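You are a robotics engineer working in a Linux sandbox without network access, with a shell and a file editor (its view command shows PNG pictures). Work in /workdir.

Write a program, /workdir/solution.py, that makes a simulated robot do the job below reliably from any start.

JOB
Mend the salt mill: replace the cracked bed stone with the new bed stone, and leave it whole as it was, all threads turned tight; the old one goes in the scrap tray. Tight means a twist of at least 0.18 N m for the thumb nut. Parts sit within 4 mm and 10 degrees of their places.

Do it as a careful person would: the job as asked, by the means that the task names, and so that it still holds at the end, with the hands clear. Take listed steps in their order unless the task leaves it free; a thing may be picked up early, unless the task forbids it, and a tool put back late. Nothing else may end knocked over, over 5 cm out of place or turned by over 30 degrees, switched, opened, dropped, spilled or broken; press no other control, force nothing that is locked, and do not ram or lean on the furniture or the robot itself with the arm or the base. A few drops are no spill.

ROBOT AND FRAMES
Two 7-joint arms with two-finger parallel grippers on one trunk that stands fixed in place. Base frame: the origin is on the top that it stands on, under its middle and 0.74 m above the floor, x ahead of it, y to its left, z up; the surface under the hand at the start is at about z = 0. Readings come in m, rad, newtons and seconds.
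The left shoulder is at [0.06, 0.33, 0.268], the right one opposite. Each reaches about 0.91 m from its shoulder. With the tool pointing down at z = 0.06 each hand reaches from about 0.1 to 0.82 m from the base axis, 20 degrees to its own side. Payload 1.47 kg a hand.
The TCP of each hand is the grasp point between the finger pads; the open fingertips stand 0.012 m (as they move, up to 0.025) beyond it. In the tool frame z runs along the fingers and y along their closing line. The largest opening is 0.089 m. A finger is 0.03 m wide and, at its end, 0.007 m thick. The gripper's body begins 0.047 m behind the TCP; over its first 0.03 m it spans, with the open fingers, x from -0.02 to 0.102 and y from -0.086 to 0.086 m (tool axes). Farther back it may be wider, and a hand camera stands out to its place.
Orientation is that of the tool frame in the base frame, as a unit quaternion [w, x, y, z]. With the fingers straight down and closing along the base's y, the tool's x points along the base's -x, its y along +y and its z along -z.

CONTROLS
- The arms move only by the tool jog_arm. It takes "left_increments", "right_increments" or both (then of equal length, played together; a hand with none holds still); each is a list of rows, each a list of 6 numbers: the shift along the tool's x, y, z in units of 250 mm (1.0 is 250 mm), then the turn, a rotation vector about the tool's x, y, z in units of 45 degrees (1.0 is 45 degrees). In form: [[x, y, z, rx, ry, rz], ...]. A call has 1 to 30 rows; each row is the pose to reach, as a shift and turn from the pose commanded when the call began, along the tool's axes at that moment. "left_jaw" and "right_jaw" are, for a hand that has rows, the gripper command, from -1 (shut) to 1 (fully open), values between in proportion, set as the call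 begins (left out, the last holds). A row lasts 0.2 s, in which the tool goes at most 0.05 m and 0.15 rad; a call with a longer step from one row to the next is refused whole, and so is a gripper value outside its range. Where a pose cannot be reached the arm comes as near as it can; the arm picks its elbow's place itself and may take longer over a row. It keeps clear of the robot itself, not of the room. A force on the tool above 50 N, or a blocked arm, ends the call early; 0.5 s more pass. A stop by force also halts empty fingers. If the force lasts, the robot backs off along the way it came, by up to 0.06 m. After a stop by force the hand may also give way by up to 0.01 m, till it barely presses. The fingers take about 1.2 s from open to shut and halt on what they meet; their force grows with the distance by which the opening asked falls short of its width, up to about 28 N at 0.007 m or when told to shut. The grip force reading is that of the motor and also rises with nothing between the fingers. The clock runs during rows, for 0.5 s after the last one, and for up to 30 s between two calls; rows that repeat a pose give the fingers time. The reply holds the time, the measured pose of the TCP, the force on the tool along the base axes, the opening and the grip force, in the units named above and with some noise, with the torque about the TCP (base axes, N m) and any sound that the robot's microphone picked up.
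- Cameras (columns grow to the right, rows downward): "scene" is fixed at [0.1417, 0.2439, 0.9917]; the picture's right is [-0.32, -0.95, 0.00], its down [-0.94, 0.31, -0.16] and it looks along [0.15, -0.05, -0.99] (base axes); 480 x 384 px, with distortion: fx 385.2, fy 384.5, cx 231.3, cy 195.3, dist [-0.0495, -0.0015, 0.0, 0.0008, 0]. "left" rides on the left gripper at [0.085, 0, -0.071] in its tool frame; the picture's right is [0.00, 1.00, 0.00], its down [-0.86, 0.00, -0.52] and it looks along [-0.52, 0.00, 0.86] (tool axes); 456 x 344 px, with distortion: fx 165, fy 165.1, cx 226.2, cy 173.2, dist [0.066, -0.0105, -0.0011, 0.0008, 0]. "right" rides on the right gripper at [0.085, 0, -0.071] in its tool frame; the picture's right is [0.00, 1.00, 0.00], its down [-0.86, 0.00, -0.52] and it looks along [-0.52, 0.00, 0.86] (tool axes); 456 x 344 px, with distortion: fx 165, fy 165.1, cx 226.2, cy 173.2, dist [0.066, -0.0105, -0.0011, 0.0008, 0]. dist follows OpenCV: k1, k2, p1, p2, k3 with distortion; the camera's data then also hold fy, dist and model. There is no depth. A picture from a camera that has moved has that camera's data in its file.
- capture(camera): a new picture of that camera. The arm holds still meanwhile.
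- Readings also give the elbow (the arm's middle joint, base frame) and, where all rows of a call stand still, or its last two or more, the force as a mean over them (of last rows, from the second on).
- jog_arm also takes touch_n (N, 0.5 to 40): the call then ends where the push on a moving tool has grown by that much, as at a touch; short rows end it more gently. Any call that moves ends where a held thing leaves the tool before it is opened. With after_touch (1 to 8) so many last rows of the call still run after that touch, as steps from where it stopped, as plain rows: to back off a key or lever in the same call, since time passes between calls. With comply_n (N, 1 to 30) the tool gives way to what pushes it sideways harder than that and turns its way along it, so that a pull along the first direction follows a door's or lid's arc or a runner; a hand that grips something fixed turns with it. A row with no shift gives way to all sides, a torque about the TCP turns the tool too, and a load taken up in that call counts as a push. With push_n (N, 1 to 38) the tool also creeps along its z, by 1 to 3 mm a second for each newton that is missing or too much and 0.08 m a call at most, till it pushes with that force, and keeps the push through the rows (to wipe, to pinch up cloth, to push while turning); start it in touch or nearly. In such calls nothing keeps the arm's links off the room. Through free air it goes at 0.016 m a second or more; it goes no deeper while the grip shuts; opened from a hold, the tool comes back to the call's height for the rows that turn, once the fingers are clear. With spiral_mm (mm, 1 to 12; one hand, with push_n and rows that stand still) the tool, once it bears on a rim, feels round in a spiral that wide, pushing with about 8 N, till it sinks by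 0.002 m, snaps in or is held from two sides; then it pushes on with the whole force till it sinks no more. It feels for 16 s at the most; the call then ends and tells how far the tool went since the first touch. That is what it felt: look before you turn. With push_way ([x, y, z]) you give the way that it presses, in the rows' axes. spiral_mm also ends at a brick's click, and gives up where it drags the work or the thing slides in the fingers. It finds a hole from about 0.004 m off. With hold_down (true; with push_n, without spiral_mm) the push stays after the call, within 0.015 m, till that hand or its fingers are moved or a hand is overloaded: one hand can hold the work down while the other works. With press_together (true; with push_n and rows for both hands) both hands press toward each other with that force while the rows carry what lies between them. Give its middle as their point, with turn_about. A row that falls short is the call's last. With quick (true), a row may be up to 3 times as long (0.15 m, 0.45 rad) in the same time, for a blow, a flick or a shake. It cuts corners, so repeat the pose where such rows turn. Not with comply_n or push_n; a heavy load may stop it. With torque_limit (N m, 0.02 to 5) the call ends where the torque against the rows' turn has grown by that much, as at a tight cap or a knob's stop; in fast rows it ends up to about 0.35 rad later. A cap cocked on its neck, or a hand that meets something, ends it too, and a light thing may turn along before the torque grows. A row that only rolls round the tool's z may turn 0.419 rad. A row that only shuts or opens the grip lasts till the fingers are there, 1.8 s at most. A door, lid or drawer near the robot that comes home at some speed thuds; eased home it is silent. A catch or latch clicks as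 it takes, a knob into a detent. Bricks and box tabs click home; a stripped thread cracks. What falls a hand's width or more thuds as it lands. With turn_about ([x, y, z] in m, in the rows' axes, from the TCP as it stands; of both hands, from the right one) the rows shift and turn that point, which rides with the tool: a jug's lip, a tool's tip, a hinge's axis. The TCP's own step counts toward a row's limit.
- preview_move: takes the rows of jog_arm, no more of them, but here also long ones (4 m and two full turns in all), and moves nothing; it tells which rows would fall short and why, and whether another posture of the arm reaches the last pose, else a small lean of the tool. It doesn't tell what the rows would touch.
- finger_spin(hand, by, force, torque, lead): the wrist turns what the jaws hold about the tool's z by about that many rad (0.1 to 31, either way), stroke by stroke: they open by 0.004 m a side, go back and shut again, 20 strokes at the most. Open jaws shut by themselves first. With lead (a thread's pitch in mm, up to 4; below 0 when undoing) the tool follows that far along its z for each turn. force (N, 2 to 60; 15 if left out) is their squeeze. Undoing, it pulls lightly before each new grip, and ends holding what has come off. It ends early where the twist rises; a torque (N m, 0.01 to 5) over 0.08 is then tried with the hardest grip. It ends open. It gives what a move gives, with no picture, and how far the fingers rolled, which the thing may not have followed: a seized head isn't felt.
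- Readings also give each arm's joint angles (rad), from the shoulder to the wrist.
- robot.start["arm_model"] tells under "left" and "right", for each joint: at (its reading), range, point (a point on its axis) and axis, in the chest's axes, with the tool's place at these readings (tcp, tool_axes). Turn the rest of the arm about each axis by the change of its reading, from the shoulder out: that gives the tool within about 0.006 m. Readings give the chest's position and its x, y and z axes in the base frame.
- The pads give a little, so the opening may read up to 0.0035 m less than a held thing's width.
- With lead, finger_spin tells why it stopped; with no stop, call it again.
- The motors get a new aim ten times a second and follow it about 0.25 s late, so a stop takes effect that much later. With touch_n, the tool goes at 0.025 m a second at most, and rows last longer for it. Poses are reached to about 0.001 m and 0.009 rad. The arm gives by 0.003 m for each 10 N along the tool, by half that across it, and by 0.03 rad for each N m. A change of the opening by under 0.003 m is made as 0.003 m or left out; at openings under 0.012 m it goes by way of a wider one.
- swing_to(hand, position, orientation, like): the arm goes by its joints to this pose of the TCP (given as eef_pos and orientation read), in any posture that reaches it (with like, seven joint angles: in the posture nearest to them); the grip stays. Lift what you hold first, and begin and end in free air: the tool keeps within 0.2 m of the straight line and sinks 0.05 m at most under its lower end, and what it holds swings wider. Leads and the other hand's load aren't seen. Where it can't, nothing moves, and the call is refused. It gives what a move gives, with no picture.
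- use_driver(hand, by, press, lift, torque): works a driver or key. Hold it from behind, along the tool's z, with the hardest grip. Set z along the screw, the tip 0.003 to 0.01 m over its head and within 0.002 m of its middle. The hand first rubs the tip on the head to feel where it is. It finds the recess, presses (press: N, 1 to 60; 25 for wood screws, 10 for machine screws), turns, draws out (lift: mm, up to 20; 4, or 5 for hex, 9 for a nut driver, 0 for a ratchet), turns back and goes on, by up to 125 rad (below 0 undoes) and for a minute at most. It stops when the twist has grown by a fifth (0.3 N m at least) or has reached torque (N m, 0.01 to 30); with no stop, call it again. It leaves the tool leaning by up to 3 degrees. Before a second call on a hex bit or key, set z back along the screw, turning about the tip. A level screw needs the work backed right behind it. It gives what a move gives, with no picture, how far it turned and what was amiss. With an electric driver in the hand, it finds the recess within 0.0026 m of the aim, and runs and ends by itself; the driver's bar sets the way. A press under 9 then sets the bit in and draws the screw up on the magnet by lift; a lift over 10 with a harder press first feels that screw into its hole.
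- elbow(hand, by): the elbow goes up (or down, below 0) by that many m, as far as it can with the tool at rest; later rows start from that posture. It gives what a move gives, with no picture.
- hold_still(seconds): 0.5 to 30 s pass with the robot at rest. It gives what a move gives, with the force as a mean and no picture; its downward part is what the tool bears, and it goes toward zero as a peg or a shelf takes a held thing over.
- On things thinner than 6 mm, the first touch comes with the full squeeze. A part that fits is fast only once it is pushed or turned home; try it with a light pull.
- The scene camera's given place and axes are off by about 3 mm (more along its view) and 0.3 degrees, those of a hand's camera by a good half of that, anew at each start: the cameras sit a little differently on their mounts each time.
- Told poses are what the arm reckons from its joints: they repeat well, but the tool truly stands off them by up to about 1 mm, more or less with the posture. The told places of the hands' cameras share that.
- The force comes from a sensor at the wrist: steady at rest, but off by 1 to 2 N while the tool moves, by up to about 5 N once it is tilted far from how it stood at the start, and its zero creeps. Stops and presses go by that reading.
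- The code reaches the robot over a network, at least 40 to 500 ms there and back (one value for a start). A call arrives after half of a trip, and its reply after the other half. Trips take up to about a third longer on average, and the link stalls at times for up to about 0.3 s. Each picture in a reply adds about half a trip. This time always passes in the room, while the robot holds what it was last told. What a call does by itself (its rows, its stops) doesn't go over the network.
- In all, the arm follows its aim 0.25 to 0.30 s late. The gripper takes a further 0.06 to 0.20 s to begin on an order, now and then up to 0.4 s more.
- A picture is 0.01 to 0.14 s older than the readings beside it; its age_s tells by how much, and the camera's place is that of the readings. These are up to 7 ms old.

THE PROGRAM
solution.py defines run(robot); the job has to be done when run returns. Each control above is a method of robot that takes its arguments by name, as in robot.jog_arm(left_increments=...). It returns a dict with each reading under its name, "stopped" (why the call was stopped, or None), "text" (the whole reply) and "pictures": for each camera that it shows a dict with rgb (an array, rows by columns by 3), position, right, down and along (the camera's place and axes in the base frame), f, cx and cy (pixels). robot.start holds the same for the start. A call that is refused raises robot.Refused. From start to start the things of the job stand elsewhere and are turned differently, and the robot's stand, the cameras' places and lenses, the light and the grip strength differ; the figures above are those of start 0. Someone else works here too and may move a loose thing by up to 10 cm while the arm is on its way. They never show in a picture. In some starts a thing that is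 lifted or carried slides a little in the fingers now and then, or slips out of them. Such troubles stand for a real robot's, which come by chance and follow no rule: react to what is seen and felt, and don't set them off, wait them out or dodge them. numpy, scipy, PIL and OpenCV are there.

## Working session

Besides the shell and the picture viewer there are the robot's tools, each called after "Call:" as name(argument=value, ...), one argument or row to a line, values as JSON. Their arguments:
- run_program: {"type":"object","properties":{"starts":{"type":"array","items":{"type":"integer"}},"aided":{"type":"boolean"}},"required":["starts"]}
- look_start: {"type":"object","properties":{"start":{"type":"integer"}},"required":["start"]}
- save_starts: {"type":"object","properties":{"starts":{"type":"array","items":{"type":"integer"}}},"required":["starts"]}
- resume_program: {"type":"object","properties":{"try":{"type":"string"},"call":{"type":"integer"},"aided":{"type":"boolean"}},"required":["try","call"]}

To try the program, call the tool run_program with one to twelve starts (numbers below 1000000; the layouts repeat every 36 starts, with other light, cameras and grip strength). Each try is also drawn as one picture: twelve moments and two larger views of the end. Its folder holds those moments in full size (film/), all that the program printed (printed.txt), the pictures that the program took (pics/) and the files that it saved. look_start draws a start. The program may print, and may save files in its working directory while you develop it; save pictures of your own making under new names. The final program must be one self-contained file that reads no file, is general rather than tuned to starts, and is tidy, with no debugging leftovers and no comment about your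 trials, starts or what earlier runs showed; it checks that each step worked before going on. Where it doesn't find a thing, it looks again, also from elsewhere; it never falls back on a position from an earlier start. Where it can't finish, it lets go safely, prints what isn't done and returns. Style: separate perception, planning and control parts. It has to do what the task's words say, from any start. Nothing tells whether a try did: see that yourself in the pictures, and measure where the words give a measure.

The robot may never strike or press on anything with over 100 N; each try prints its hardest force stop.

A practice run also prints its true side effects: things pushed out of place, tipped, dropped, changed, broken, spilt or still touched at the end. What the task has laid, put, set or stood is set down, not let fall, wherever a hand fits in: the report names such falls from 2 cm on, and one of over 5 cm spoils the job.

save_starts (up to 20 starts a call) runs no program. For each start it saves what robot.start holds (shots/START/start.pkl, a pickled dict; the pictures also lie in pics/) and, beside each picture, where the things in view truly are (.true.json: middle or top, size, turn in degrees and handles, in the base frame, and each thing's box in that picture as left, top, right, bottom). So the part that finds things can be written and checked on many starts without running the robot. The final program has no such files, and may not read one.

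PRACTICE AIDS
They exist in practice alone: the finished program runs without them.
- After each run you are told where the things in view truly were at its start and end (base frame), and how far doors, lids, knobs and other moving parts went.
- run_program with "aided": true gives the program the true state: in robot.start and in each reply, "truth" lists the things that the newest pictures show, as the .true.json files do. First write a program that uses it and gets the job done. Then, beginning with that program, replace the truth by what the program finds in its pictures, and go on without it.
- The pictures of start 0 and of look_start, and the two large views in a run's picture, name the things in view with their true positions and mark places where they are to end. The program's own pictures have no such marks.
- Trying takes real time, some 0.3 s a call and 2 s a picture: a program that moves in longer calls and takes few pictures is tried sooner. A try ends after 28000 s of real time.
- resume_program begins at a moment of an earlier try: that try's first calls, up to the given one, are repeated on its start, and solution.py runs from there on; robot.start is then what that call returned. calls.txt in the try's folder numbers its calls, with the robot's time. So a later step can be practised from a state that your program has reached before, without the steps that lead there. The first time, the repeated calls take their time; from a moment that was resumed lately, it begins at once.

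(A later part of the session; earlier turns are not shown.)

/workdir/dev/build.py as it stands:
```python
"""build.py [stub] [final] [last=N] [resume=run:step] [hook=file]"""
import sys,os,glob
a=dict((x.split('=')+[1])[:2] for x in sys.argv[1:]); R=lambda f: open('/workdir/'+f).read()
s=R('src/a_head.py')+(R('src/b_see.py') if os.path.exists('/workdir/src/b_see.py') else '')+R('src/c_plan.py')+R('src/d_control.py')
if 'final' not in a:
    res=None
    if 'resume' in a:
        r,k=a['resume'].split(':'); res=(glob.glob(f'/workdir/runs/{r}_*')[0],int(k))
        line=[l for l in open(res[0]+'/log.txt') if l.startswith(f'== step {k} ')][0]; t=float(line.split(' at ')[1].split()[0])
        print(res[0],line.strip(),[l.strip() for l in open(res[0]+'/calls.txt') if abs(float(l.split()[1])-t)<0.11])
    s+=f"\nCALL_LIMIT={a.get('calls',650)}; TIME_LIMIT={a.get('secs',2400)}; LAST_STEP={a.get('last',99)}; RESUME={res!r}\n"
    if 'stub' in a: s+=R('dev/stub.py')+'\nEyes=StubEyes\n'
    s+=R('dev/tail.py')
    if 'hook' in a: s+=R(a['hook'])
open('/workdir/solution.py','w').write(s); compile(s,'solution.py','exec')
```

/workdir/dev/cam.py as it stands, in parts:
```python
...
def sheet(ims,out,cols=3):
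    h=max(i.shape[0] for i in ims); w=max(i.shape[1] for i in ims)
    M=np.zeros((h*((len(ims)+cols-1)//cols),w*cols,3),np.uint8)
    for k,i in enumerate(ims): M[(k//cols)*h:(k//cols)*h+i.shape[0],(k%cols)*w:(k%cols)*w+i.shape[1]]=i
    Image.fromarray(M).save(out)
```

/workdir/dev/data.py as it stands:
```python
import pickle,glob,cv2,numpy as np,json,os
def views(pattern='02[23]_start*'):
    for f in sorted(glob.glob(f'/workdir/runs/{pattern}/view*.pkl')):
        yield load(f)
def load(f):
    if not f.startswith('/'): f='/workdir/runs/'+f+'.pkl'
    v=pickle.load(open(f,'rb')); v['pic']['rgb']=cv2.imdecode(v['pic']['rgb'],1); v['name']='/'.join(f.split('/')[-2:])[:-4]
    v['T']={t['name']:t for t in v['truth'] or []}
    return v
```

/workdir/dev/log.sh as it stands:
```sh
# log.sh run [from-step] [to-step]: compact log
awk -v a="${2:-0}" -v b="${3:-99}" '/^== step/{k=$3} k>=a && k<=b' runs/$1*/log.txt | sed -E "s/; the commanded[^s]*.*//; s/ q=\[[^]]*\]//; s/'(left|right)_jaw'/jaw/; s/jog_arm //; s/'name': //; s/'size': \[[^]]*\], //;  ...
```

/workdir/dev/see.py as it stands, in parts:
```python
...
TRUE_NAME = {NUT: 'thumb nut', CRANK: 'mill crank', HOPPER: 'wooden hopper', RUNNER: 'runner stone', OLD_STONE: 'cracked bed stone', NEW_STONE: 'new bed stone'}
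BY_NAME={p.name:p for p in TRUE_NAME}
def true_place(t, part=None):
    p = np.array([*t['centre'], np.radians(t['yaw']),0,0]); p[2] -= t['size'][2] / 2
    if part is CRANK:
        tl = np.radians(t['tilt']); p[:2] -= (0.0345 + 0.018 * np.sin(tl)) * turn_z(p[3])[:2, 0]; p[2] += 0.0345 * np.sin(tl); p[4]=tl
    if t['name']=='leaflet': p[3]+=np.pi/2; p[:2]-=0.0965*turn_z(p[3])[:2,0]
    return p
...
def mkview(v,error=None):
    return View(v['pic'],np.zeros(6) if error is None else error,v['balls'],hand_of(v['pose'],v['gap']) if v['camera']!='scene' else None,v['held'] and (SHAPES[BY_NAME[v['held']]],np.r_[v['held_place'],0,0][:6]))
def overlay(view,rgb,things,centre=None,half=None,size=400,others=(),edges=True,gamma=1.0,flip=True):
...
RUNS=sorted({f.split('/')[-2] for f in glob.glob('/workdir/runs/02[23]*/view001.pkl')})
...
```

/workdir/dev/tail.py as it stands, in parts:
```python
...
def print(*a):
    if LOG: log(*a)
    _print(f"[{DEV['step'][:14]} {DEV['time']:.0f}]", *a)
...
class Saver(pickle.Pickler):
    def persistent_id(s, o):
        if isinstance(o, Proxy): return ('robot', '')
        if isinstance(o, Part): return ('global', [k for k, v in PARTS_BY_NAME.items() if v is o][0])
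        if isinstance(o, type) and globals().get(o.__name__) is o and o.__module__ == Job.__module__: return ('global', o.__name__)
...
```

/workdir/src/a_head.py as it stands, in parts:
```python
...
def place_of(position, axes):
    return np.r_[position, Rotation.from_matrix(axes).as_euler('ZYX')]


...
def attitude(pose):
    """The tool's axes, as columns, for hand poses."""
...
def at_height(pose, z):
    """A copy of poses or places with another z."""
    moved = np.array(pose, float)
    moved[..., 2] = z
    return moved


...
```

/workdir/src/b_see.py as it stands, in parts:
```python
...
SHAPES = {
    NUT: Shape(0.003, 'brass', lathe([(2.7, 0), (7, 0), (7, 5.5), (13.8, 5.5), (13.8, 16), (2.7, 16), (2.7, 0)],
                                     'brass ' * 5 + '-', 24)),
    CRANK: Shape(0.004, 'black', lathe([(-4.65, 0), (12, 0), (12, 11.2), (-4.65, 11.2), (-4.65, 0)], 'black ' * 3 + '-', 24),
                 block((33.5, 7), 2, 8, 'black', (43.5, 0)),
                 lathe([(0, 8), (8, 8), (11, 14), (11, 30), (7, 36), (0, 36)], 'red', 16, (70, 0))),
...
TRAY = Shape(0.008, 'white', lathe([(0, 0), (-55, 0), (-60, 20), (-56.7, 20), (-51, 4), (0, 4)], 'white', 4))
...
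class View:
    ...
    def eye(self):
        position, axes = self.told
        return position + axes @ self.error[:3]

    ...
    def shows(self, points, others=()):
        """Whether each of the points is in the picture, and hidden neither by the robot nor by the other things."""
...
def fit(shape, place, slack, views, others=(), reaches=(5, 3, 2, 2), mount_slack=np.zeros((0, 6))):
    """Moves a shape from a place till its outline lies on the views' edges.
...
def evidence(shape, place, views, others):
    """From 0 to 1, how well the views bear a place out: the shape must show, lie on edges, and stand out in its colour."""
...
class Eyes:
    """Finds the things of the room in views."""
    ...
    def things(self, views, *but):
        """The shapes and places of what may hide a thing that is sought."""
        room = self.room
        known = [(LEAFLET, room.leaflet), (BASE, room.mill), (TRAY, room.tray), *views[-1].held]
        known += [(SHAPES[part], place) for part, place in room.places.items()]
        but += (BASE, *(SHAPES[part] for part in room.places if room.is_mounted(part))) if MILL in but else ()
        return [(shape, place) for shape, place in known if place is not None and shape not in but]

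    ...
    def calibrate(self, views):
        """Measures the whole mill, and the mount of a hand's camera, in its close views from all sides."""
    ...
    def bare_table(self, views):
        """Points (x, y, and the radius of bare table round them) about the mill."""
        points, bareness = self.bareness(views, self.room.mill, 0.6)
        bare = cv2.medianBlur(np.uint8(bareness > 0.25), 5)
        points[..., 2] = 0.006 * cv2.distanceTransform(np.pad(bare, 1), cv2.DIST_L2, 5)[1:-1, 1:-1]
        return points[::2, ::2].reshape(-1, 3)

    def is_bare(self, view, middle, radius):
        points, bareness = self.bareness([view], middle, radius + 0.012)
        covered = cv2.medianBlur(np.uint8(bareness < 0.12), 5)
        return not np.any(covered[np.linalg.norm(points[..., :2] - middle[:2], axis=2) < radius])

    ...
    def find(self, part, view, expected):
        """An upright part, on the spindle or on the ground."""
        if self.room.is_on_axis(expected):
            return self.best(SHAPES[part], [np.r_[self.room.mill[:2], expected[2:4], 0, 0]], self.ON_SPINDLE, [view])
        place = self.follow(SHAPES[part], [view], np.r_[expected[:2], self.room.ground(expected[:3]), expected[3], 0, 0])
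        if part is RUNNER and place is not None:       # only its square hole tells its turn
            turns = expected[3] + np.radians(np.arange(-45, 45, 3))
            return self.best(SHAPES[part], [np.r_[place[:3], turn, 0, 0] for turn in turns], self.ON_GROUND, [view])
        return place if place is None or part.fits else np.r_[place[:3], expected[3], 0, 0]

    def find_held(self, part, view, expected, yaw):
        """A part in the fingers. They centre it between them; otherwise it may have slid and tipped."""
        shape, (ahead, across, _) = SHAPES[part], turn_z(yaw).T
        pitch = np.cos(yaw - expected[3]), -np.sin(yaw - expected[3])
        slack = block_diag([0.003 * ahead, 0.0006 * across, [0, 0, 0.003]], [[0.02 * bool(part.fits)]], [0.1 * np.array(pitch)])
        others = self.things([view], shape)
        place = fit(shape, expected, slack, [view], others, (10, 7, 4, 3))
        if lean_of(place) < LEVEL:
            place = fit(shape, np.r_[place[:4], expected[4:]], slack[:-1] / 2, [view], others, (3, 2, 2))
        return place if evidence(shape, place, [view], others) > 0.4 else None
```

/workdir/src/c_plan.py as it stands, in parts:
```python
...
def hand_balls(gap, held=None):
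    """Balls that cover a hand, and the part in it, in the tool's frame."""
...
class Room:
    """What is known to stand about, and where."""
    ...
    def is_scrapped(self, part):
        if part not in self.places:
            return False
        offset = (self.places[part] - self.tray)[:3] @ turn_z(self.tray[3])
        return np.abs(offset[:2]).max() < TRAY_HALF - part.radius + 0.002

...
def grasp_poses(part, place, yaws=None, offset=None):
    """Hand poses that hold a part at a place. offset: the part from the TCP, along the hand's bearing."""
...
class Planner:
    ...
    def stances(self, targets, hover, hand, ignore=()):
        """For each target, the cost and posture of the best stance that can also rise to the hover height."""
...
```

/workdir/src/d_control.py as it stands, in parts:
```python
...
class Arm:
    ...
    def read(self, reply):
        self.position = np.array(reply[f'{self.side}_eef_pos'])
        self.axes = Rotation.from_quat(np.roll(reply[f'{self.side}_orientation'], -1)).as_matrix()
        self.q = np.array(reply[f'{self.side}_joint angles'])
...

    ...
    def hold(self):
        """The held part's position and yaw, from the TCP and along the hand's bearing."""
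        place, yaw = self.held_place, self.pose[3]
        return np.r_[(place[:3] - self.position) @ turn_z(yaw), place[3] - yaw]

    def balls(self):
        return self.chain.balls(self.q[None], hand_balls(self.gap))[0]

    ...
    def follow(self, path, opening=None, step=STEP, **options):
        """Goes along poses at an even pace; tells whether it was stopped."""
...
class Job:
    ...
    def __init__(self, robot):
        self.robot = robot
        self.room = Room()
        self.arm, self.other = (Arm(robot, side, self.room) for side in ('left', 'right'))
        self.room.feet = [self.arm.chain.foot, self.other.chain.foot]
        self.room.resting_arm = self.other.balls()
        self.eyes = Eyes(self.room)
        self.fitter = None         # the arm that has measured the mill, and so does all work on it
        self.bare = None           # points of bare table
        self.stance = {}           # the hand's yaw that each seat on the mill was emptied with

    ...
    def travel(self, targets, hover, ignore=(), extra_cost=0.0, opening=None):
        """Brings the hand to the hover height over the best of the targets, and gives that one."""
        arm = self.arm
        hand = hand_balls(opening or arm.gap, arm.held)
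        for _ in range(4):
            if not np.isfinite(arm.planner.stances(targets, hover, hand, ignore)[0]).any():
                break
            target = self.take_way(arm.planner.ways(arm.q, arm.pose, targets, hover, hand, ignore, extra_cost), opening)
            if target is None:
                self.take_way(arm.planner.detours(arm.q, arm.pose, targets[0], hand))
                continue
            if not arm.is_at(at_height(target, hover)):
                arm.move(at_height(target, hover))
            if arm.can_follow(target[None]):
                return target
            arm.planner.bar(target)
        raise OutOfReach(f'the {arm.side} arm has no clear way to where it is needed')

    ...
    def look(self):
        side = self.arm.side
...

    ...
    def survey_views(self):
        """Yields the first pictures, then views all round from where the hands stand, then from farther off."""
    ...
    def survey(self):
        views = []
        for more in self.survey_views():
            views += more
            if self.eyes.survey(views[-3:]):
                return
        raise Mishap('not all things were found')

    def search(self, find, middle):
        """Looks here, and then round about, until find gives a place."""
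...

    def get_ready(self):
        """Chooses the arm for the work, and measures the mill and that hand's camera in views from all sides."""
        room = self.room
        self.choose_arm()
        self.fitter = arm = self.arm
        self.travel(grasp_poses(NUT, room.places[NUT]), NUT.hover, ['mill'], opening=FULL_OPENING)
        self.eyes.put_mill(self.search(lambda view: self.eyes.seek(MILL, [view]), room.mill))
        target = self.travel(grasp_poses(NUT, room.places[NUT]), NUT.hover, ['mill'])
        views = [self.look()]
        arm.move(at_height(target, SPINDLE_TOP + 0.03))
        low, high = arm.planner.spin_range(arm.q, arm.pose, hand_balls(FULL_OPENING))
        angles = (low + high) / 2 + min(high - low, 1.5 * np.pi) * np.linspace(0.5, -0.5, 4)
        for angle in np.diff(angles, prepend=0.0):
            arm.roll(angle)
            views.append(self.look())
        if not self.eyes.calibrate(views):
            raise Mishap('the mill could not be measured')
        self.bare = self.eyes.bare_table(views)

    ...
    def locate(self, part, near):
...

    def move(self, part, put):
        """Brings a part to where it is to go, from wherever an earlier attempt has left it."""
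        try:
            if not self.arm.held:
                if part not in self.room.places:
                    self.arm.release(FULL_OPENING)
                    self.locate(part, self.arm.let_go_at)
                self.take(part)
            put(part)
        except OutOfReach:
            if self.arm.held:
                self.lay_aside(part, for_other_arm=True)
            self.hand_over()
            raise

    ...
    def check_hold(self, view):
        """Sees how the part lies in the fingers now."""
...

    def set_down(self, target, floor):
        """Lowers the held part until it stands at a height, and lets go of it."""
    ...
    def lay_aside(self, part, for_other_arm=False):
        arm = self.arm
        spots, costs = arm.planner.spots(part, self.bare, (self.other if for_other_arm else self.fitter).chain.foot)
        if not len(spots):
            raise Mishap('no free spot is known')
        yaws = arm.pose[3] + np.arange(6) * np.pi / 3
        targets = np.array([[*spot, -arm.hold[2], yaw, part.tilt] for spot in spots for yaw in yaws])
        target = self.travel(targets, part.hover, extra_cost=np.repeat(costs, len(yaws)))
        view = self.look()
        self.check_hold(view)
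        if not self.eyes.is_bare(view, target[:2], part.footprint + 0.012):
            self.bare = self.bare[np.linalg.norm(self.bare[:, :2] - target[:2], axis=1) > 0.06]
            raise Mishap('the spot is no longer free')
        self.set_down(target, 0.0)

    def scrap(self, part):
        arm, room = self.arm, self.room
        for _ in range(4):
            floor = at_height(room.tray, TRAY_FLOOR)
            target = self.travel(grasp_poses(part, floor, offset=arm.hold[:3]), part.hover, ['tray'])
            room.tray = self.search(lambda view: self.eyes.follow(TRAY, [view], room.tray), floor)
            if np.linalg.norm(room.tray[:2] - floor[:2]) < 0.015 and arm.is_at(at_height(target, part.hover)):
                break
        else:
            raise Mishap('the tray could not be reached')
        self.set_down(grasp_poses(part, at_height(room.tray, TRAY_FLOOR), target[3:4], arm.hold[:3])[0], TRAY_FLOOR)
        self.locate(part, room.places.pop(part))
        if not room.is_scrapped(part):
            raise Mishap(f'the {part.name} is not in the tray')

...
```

View /workdir/dev/v.png

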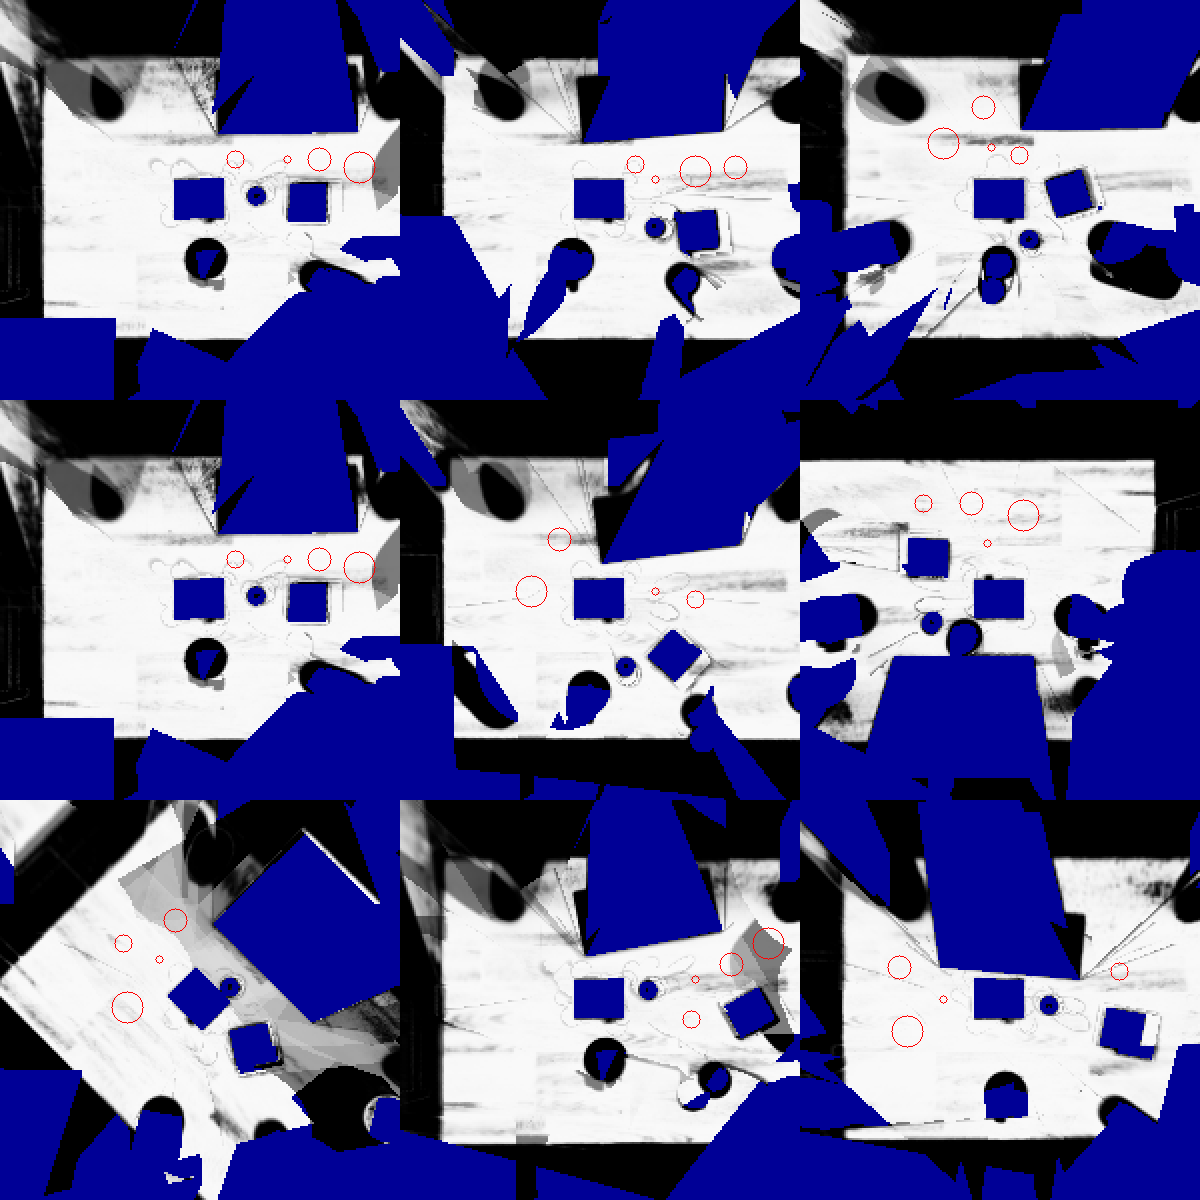

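```bash
cd /workdir; python3 - <<'E'
s=open('src/d_control.py').read()
def rep(a,b,n=1):
    global s
    assert s.count(a)>=1,a
    s=s.replace(a,b,n)
rep('''        self.bare = self.eyes.bare_table(views)''','''        self.bare = self.eyes.bare_table(self.overviews + views)''')
rep('''        views = []
        for more in self.survey_views():
            views += more
            if self.eyes.survey(views[-3:]):''','''        self.overviews = []
        for views in self.survey_views():
            self.overviews += views
            if self.eyes.survey(self.overviews[-3:]):''')
rep('''        self.bare = None           # points''','''        self.overviews = []        # the views that the things were first found in
        self.bare = None           # points''')
rep('''        view = self.look()
        self.check_hold(view)
        if not self.eyes.is_bare(view, target[:2], part.footprint + 0.012):
            self.bare = self.bare[np.linalg.norm(self.bare[:, :2] - target[:2], axis=1) > 0.06]
''','''        self.bare = self.bare[np.linalg.norm(self.bare[:, :2] - target[:2], axis=1) > 0.03]      # each is tried once
        view = self.look()
        self.check_hold(view)
        if not self.eyes.is_bare(view, target[:2], part.footprint + 0.012):
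''')
open('src/d_control.py','w').write(s)
s=open('dev/tail.py').read()
rep("        if isinstance(o, Part):","        if isinstance(o, View): return ('global', 'CALL_LIMIT')\n        if isinstance(o, Part):")
open('dev/tail.py','w').write(s)
E
python3 dev/build.py
```

```text
(no output)
```

Call:
run_program(
  starts=[100,101,102,103],
)

```text
start 100: the program ran to its end; ended at 495 s after 297 calls; force stops 0; side effects: none; picture: runs/030_start100/film.png
truly, at the start (base frame, m): new bed stone middle [0.144, -0.171, 0.01], turned 101.0 degrees; wooden hopper middle [0.134, 0.064, 0.057], turned -45.0 degrees; mill crank middle [0.159, 0.039, 0.106], turned -45.0 degrees; thumb nut middle [0.134, 0.064, 0.108], turned -45.0 degrees; scrap top [0.35, -0.155, 0.004], turned 164.0 degrees; leaflet middle [0.504, 0.092, 0.133], turned -45.0 degrees; herb crock middle [0.735, -0.141, 0.059], turned -45.0 degrees; scrap tray middle [0.35, -0.155, 0.01], turned 164.0 degrees
truly, at the end (base frame, m): runner stone middle [0.134, 0.063, 0.056], turned -44.0 degrees; wooden hopper middle [0.134, 0.064, 0.057], turned -45.0 degrees; mill crank middle [0.159, 0.039, 0.105], turned -45.0 degrees; thumb nut middle [0.134, 0.064, 0.107], turned 174.0 degrees; cracked bed stone middle [0.348, -0.155, 0.014], turned -97.0 degrees; scrap top [0.35, -0.155, 0.004], turned 164.0 degrees; scrap tray middle [0.35, -0.155, 0.01], turned 164.0 degrees
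[take the hand  495] DONE at 494.9 s, real 668 s, cpu 29 s, calls 297

start 101: the program ran to its end; ended at 474 s after 280 calls; force stops 0; side effects: none; picture: runs/030_start101/film.png
truly, at the start (base frame, m): new bed stone middle [0.35, 0.244, 0.01], turned 71.0 degrees; runner stone middle [0.24, 0.25, 0.056], turned -90.0 degrees; wooden hopper middle [0.24, 0.25, 0.057], turned -90.0 degrees; mill crank middle [0.24, 0.215, 0.106], turned -90.0 degrees; thumb nut middle [0.24, 0.25, 0.108], turned -90.0 degrees; scrap top [0.155, 0.079, 0.004], turned -81.0 degrees; salt crock middle [0.52, 0.52, 0.059], turned -90.0 degrees; leaflet middle [0.527, -0.02, 0.133], turned -91.0 degrees
truly, at the end (base frame, m): new bed stone middle [0.24, 0.25, 0.036], turned 40.0 degrees; runner stone middle [0.24, 0.25, 0.056], turned -89.0 degrees; wooden hopper middle [0.24, 0.251, 0.057], turned -90.0 degrees; mill crank middle [0.24, 0.215, 0.105], turned -90.0 degrees; thumb nut middle [0.24, 0.25, 0.107], turned 55.0 degrees; cracked bed stone middle [0.151, 0.082, 0.014], turned -52.0 degrees; scrap top [0.155, 0.079, 0.004], turned -81.0 degrees; scrap tray middle [0.155, 0.079, 0.01], turned -81.0 degrees; leaflet middle [0.527, -0.02, 0.133], turned -91.0 degrees
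[take the hand  474] DONE at 474.2 s, real 616 s, cpu 27 s, calls 280

start 102: the program ran to its end; ended at 393 s after 357 calls; force stops 0; side effects: none; picture: runs/030_start102/film.png
truly, at the start (base frame, m): new bed stone middle [0.137, 0.219, 0.01], turned 166.0 degrees; runner stone middle [0.34, 0.3, 0.056], turned -90.0 degrees; wooden hopper middle [0.34, 0.3, 0.057], turned -90.0 degrees; mill crank middle [0.34, 0.265, 0.106], turned -90.0 degrees; thumb nut middle [0.34, 0.3, 0.108], turned -90.0 degrees; scrap top [0.172, 0.077, 0.004], turned 138.0 degrees; leaflet middle [0.569, 0.097, 0.133], turned -82.0 degrees; salt crock middle [0.62, 0.57, 0.059], turned -90.0 degrees; scrap tray middle [0.172, 0.077, 0.01], turned 138.0 degrees
truly, at the end (base frame, m): new bed stone middle [0.137, 0.219, 0.01], turned 166.0 degrees; runner stone middle [0.448, 0.566, 0.01], turned -30.0 degrees; wooden hopper middle [0.363, 0.121, 0.031], turned 150.0 degrees; cracked bed stone middle [0.276, -0.05, 0.01], turned 26.0 degrees; scrap top [0.172, 0.077, 0.004], turned 138.0 degrees; scrap tray middle [0.172, 0.077, 0.01], turned 138.0 degrees; leaflet middle [0.569, 0.097, 0.133], turned -82.0 degrees; herb crock middle [0.62, -0.27, 0.059], turned -90.0 degrees
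[scrap the crac 239] Mishap: the tray could not be reached.
[scrap the crac 263] Mishap: the tray could not be reached.
[scrap the crac 286] Mishap: the tray could not be reached.
[scrap the crac 310] Mishap: the tray could not be reached.
[scrap the crac 333] Mishap: the tray could not be reached.
[scrap the crac 356] Mishap: the tray could not be reached.
[scrap the crac 379] Mishap: the tray could not be reached.
[scrap the crac 393] Not done: scrap the cracked bed stone

start 103: the program ran to its end; ended at 578 s after 326 calls; force stops 0; side effects: none; picture: runs/030_start103/film.png
truly, at the start (base frame, m): new bed stone middle [0.042, 0.098, 0.01], turned -64.0 degrees; runner stone middle [0.11, -0.1, 0.056], turned 90.0 degrees; wooden hopper middle [0.11, -0.1, 0.057], turned 90.0 degrees; mill crank middle [0.11, -0.065, 0.106], turned 90.0 degrees; thumb nut middle [0.11, -0.1, 0.108], turned 90.0 degrees; scrap top [0.231, 0.107, 0.004], turned 88.0 degrees; scrap tray middle [0.231, 0.107, 0.01], turned 88.0 degrees
truly, at the end (base frame, m): runner stone middle [0.11, -0.1, 0.056], turned 91.0 degrees; wooden hopper middle [0.11, -0.101, 0.057], turned 90.0 degrees; mill crank middle [0.11, -0.065, 0.105], turned 90.0 degrees; thumb nut middle [0.11, -0.1, 0.107], turned -78.0 degrees; cracked bed stone middle [0.231, 0.103, 0.014], turned 118.0 degrees; scrap top [0.231, 0.107, 0.004], turned 88.0 degrees; leaflet middle [-0.16, 0.005, 0.133], turned 90.0 degrees; scrap tray middle [0.231, 0.107, 0.01], turned 88.0 degrees
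[take the hand  578] DONE at 577.8 s, real 761 s, cpu 82 s, calls 326
```

```bash
cd /workdir; bash dev/log.sh 030_start102 6 6 | sed -n 1,45p | cut -c1-200; grep -h -E "^      (seek|find|calib|is_bare)" runs/030_start103/log.txt | cut -c1-110
```

```text
== step 6 scrap the cracked bed stone at 194.7 s, real 266 s, cpu 20 s, calls 114
   198.1 l n=11 {jaw: 0.62} p=[0.3402, 0.2963, 0.1741] yaw=-75 F=[-0.3, 0.4, -0.2] Tz=-0.02 g=0.0719
   199.1 l n=1  p=[0.3399, 0.2955, 0.141] yaw=-75 F=[-0.6, 0.5, -0.5] Tz=-0.05 g=0.0719
   203.2 l n=17 {'touch_n': 5.0} p=[0.3405, 0.2962, 0.06] yaw=-75 F=[-0.4, 0.5, -0.3] Tz=-0.03 g=0.0719
   205.1 l n=1 {jaw: -1.0} p=[0.3403, 0.2958, 0.0601] yaw=-75 F=[-0.3, 0.1, -0.4] Tz=-0.02 g=0.0552
   207.8 l n=10  p=[0.3403, 0.2958, 0.1747] yaw=-75 F=[-0.5, 0.5, -1.3] Tz=-0.04 g=0.0552
   209.8 l n=5  p=[0.3396, 0.2968, 0.36] yaw=-75 F=[-0.5, 0.5, -1.7] Tz=-0.04 g=0.0552
   214.8 swing_t l n=0  p=[0.1804, 0.0773, 0.3595] yaw=50 F=[0.1, -0.1, -0.9] Tz=-0.01 g=0.0552
   216.5 l n=5  p=[0.1794, 0.0778, 0.1744] yaw=50 F=[-0.1, -0.5, -0.4] Tz=-0.02 g=0.0552
        view 11
      seek -> None ev 0.45 0.3s
   220.1 l n=10  p=[0.1464, 0.071, 0.2603] yaw=4 F=[-0.1, 0.0, -1.1] Tz=0.0 g=0.0552
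        view 12
   222.8 l n=5  p=[0.1547, 0.0767, 0.1738] yaw=4 F=[0.0, -0.1, -0.8] Tz=0.0 g=0.0552
        view 13
      seek -> None ev 0.78 0.2s
   226.2 l n=10  p=[0.1475, 0.0976, 0.2609] yaw=-42 F=[-0.2, -0.2, -1.1] Tz=0.0 g=0.0552
        view 14
   229.2 l n=8  p=[0.1547, 0.0783, 0.1743] yaw=4 F=[-0.3, 0.2, -1.1] Tz=0.02 g=0.0552
        view 15
      seek -> None ev 0.77 0.1s
   232.7 l n=10  p=[0.1478, 0.0992, 0.2601] yaw=-42 F=[0.0, 0.0, -1.2] Tz=0.0 g=0.0552
        view 16
   235.7 l n=8  p=[0.1553, 0.0772, 0.1737] yaw=3 F=[0.1, 0.1, -1.1] Tz=0.02 g=0.0552
        view 17
      seek -> None ev 0.77 0.3s
   239.4 l n=10  p=[0.1489, 0.0986, 0.2601] yaw=-42 F=[-0.4, 0.0, -1.1] Tz=0.0 g=0.0552
        view 18
Mishap: the tray could not be reached.
   242.5 l n=8  p=[0.1548, 0.0786, 0.1737] yaw=3 F=[-0.3, 0.4, -1.3] Tz=0.03 g=0.0552
        view 19
      seek -> None ev 0.76 0.1s
   245.5 l n=8  p=[0.1416, 0.0889, 0.2603] yaw=-20 F=[-0.1, -0.6, -1.2] Tz=0.0 g=0.0552
        view 20
   248.1 l n=6  p=[0.1544, 0.0773, 0.1741] yaw=3 F=[0.0, 0.2, -1.2] Tz=0.01 g=0.0552
        view 21
      seek -> None ev 0.78 0.1s
   251.1 l n=8  p=[0.1417, 0.088, 0.2601] yaw=-20 F=[-0.1, -0.3, -1.3] Tz=-0.01 g=0.0552
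        view 22
   253.9 l n=6  p=[0.1546, 0.077, 0.1745] yaw=3 F=[-0.2, 0.4, -1.1] Tz=0.03 g=0.0552
        view 23
      seek -> None ev 0.77 0.1s
   256.9 l n=8  p=[0.1415, 0.0871, 0.2605] yaw=-20 F=[0.0, 0.1, -1.3] Tz=0.0 g=0.0552
        view 24
   259.6 l n=6  p=[0.1555, 0.0768, 0.1738] yaw=3 F=[-0.1, 0.1, -1.1] Tz=0.01 g=0.0552
      seek -> None ev 0.53 5.8s
      seek -> [107.8, -104.4, 0.0, 89.9, 0.0, 0.0] ev 0.83 0.9s
      seek -> [229.1, 103.3, 0.0, 87.5, 0.0, 0.0] ev 0.73 1.7s
      seek -> [39.3, 94.2, 0.0, 79.9, 0.0, 0.0] ev 0.82 2.0s
      seek -> None ev 0.29 5.2s
      seek -> None ev 0.32 6.8s
      seek -> None ev 0.18 6.6s
      seek -> None ev 0.12 6.4s
      seek -> None ev 0.20 5.4s
      seek -> None ev 0.51 5.5s
      seek -> None ev 0.59 5.3s
      seek -> None ev 0.28 3.7s
      seek -> None ev 0.22 3.4s
      seek -> [-65.3, 37.8, 0.0, 179.8, 0.0, 0.0] ev 0.77 3.9s
      seek -> [109.1, -99.8, 0.0, 90.0, 0.0, 0.0] ev 0.83 0.5s
      calibrate -> True ev 0.82 0.1s
      find_held thumb nut -> [280.6, -64.4, 141.6, -52.6, 0.1, -0.1] ev 0.89 0.0s
      is_bare -> True ev 0.00 0.0s
      find_held crank -> [374.5, -204.2, 141.9, 89.5, 5.0, -0.3] ev 0.82 0.0s
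      is_bare -> True ev 0.00 0.0s
      find_held hopper -> [398.1, -3.1, 127.8, 90.1, -0.1, 0.2] ev 0.70 0.0s
      is_bare -> True ev 0.00 0.0s
      find_held runner stone -> [399.5, 140.3, 142.5, 150.1, -0.2, -0.0] ev 0.72 0.0s
      is_bare -> True ev 0.00 0.0s
      seek -> [231.7, 102.8, 0.0, -7.2, 0.0, 0.0] ev 0.56 0.2s
      find cracked bed stone -> [232.5, 101.7, 4.0, 117.7, 0.0, 0.0] ev 0.89 0.1s
      find new bed stone -> [43.9, 98.2, 0.0, 79.9, 0.0, 0.0] ev 0.90 0.1s
      find new bed stone -> [43.9, 98.7, 0.0, 79.9, 0.0, 0.0] ev 0.89 0.1s
      find_held new bed stone -> [110.3, -100.3, 139.4, 44.8, 0.0, -0.1] ev 0.88 0.0s
      find new bed stone -> [111.2, -100.3, 25.8, 45.3, 0.0, 0.0] ev 0.88 0.1s
      find runner stone -> [400.8, 139.9, 0.0, 156.0, 0.0, 0.0] ev 0.82 0.7s
      find runner stone -> [399.7, 140.1, 0.0, 148.8, 0.0, 0.0] ev 0.81 0.7s
      find_held runner stone -> [111.8, -99.4, 141.3, 89.9, 0.1, 0.1] ev 0.73 0.0s
      find runner stone -> [111.0, -100.7, 46.4, 91.9, 0.0, 0.0] ev 0.83 0.2s
      find hopper -> [398.3, -3.6, 0.0, 90.1, 0.0, 0.0] ev 0.84 0.2s
      find hopper -> [397.9, -3.4, 0.0, 90.1, 0.0, 0.0] ev 0.72 0.2s
      find_held hopper -> [112.7, -101.3, 128.9, 89.8, 0.1, 0.4] ev 0.78 0.0s
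      find hopper -> [110.2, -101.2, 26.1, 92.5, 0.0, 0.0] ev 0.81 0.2s
      find crank -> [375.5, -204.4, 0.0, 89.6, 0.0, 0.0] ev 0.85 0.1s
      find crank -> [375.5, -203.9, 0.0, 89.5, 0.0, 0.0] ev 0.84 0.2s
      find_held crank -> [111.6, -98.7, 140.0, 89.6, -0.1, -0.4] ev 0.80 0.0s
      find crank -> [110.5, -100.2, 84.2, 89.1, 0.0, 0.0] ev 0.77 0.2s
      find thumb nut -> [280.1, -64.4, 0.0, -52.5, 0.0, 0.0] ev 0.82 0.1s
      find thumb nut -> [280.1, -63.8, 0.0, -52.5, 0.0, 0.0] ev 0.89 0.1s
      find_held thumb nut -> [111.4, -100.5, 140.2, -105.4, 0.1, 0.1] ev 0.89 0.0s
      find thumb nut -> [110.5, -100.4, 99.8, 75.1, 0.0, 0.0] ev 0.89 0.2s
```

```bash
cd /workdir; export OMP_NUM_THREADS=1 OPENBLAS_NUM_THREADS=1; cat > dev/vw.py <<'E'
"""vw.py run/viewNNN ... : pictures with the believed things drawn in"""
exec(open('/workdir/dev/see.py').read())
def room_of(v):
    r=Room(); r.mill,r.tray,r.leaflet=v['mill'],v['tray'],v['leaflet']; r.places={BY_NAME[n]:p for n,p in v['places'].items()}; return r
def setup(name):
    v=load(name); w=mkview(v,v['error'].copy()); return v,w,Eyes(room_of(v))
if __name__=='__main__':
    ims=[]
    for name in sys.argv[1:]:
        v,w,eyes=setup(name); th=eyes.things([w])
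        ims.append(overlay(w,v['pic']['rgb'],th,size=456,others=th)[56:400])
    sheet(ims,'dev/v.png',3)
E
python3 dev/vw.py 030_start102/view0{11,12,13,14,15,16}
```

```text
(no output)
```

View /workdir/dev/v.png

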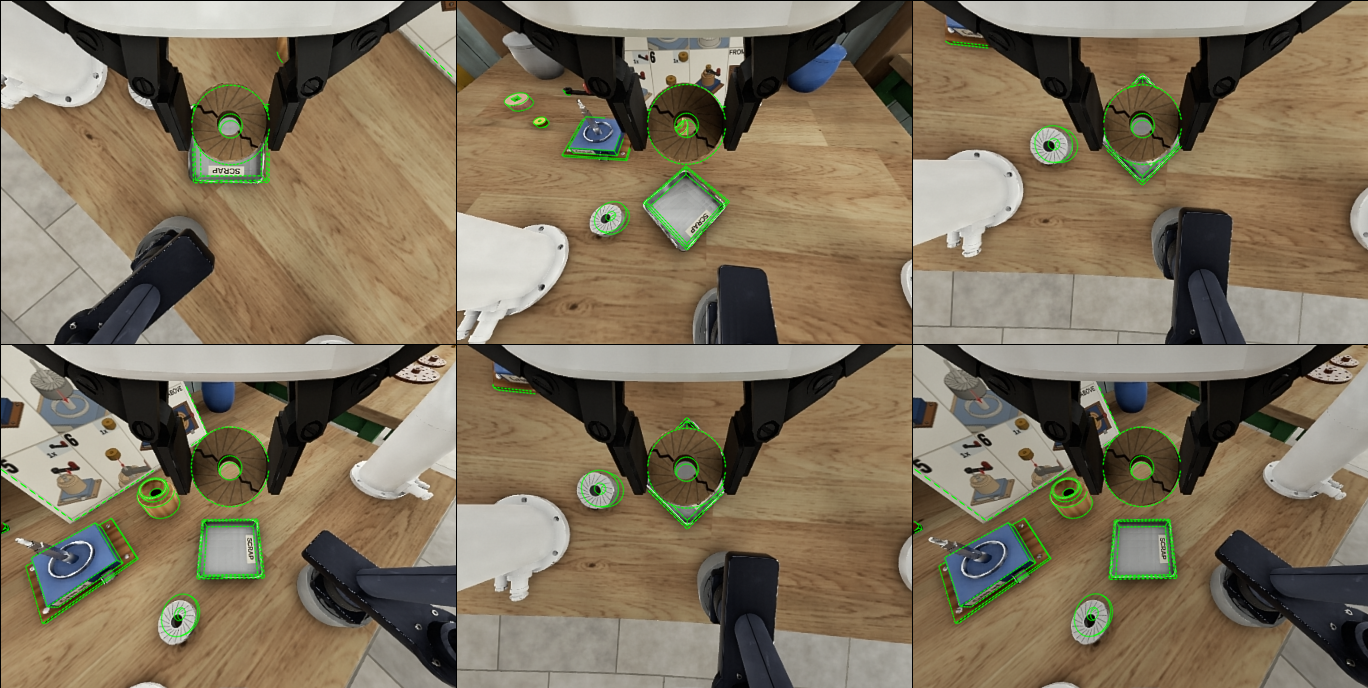

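```bash
cd /workdir; export OMP_NUM_THREADS=1 OPENBLAS_NUM_THREADS=1; grep "^== step" runs/030_start100/log.txt; python3 - <<'E'
s=open('src/d_control.py').read()
def rep(a,b,n=1):
    global s
    assert s.count(a)>=1,a
    s=s.replace(a,b,n)
def span(a,b,new):
    global s
    i=s.index(a); j=s.index(b,i); s=s[:i]+new+s[j:]
span('''        """The held part's position and yaw, from the TCP''','    def balls(self)','''        """The held part's place from the TCP and along the hand's bearing, when the hand leans as that part needs it."""
        return place_of(*(attitude([0, 0, 0, 0, self.held.tilt]) @ own for own in self.grasp))

''')
span('''        for _ in range(4):
            floor = at_height(room.tray''','        if not room.is_scrapped(part)','''        targets = grasp_poses(part, at_height(room.tray, TRAY_FLOOR), offset=arm.hold[:3])
        costs, _ = arm.planner.stances(targets, part.hover, hand_balls(arm.gap, part), ['tray'])
        upright = at_height(targets, part.hover) * [1, 1, 1, 1, 0]         # so that the part does not hide the tray
        self.travel(upright, part.hover, extra_cost=costs)
        self.locate_tray()
        targets = grasp_poses(part, at_height(room.tray, TRAY_FLOOR), offset=arm.hold[:3])
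        self.set_down(self.travel(targets, part.hover, ['tray']), TRAY_FLOOR)
        self.locate_tray()
        self.locate(part, room.places.pop(part))
''')
rep('''    def move(self, part, put):''','''    def locate_tray(self):
        self.room.tray = self.search(lambda view: self.eyes.follow(TRAY, [view], self.room.tray), self.room.tray)

    def move(self, part, put):''')
open('src/d_control.py','w').write(s)
s=open('src/b_see.py').read()
span("        if part is RUNNER and place is not None:","    def find_held",'''        if place is None or part is CRANK:
            return place
        return self.turned(part, np.r_[place[:3], expected[3:]], view)

    def turned(self, part, place, view):
        """The runner stone's place with the turn that its square hole shows. Round parts show none."""
        if part is not RUNNER:
            return place
        turns, others = np.outer(np.arange(12) * np.pi / 24, np.eye(6)[3]), self.things([view], SHAPES[part])
        merits = [evidence(SHAPES[part], place + turn, [view], others) for turn in turns]
        return place + np.eye(6)[3] * np.angle(merits @ np.exp(4j * turns[:, 3])) / 4

''')
open('src/b_see.py','w').write(s)
E
cat > dev/t8.py <<'E'
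exec(open('/workdir/dev/t7.py').read().split("if __name__")[0])
import collections
E=collections.defaultdict(list)
for run in RUNS:
    V=list(views(run)); err,r,m,W,C=calibrate(V)
    for v in V:
        part=RUNNER
        if part.name not in v['step'] or TRUE_NAME[part] not in v['T']: continue
        t=v['T'][TRUE_NAME[part]]; tp=true_place(t,part)
        if t['tilt']>3: continue
        w=mkview(v,err); eyes=Eyes(room_of(v,r)); sh=SHAPES[part]; o=eyes.things([w],sh)
        f=fit(sh,tp,Eyes.ANYHOW[:3],[w],o)
        E['held' if v['held'] else 'on' if tp[2]>0.01 else 'far' if v['pose'][2]>0.1 else 'near'].append(round(float(np.degrees(eyes.turned(part,f+[0,0,0,0.3,0,0],w)-tp)[3]),1))
for k in E: print(k,E[k])
E
python3 dev/t8.py
```

```text
== step 0 find the things at 0.0 s, real 0 s, cpu 1 s, calls 0
== step 1 measure the mill at 0.0 s, real 20 s, cpu 11 s, calls 0
== step 2 take the thumb nut off at 31.3 s, real 53 s, cpu 14 s, calls 21
== step 3 take the crank off at 129.4 s, real 188 s, cpu 16 s, calls 76
== step 4 take the hopper off at 151.0 s, real 213 s, cpu 17 s, calls 91
== step 5 take the runner stone off at 177.3 s, real 246 s, cpu 18 s, calls 106
== step 6 scrap the cracked bed stone at 204.0 s, real 277 s, cpu 19 s, calls 121
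== step 7 fit the new bed stone at 237.3 s, real 316 s, cpu 20 s, calls 138
== step 8 fit the runner stone at 271.0 s, real 358 s, cpu 22 s, calls 166
== step 9 fit the hopper at 304.5 s, real 398 s, cpu 24 s, calls 187
== step 10 fit the crank at 333.3 s, real 435 s, cpu 26 s, calls 207
== step 11 screw the thumb nut tight at 378.8 s, real 491 s, cpu 26 s, calls 229
== step 12 take the hand clear at 491.3 s, real 665 s, cpu 28 s, calls 295
held [0.5, -1.1, 0.6, 0.1, -0.8, 1.5, -0.0, 0.2, -0.8, -0.7, 0.4, 0.8, 1.3, -0.2, -1.0, 0.5, -1.4]
far [-1.7, -1.3, 0.5, 0.2, -2.8, 0.2, -2.7, -1.1, -0.8]
near [-1.4, 0.7, -6.0, 1.9, 3.0, -1.1, -2.9, -0.0, 0.6]
on [-5.0, 2.3, -3.3, 6.8, -0.1, -2.3, 5.2, 5.4]
```

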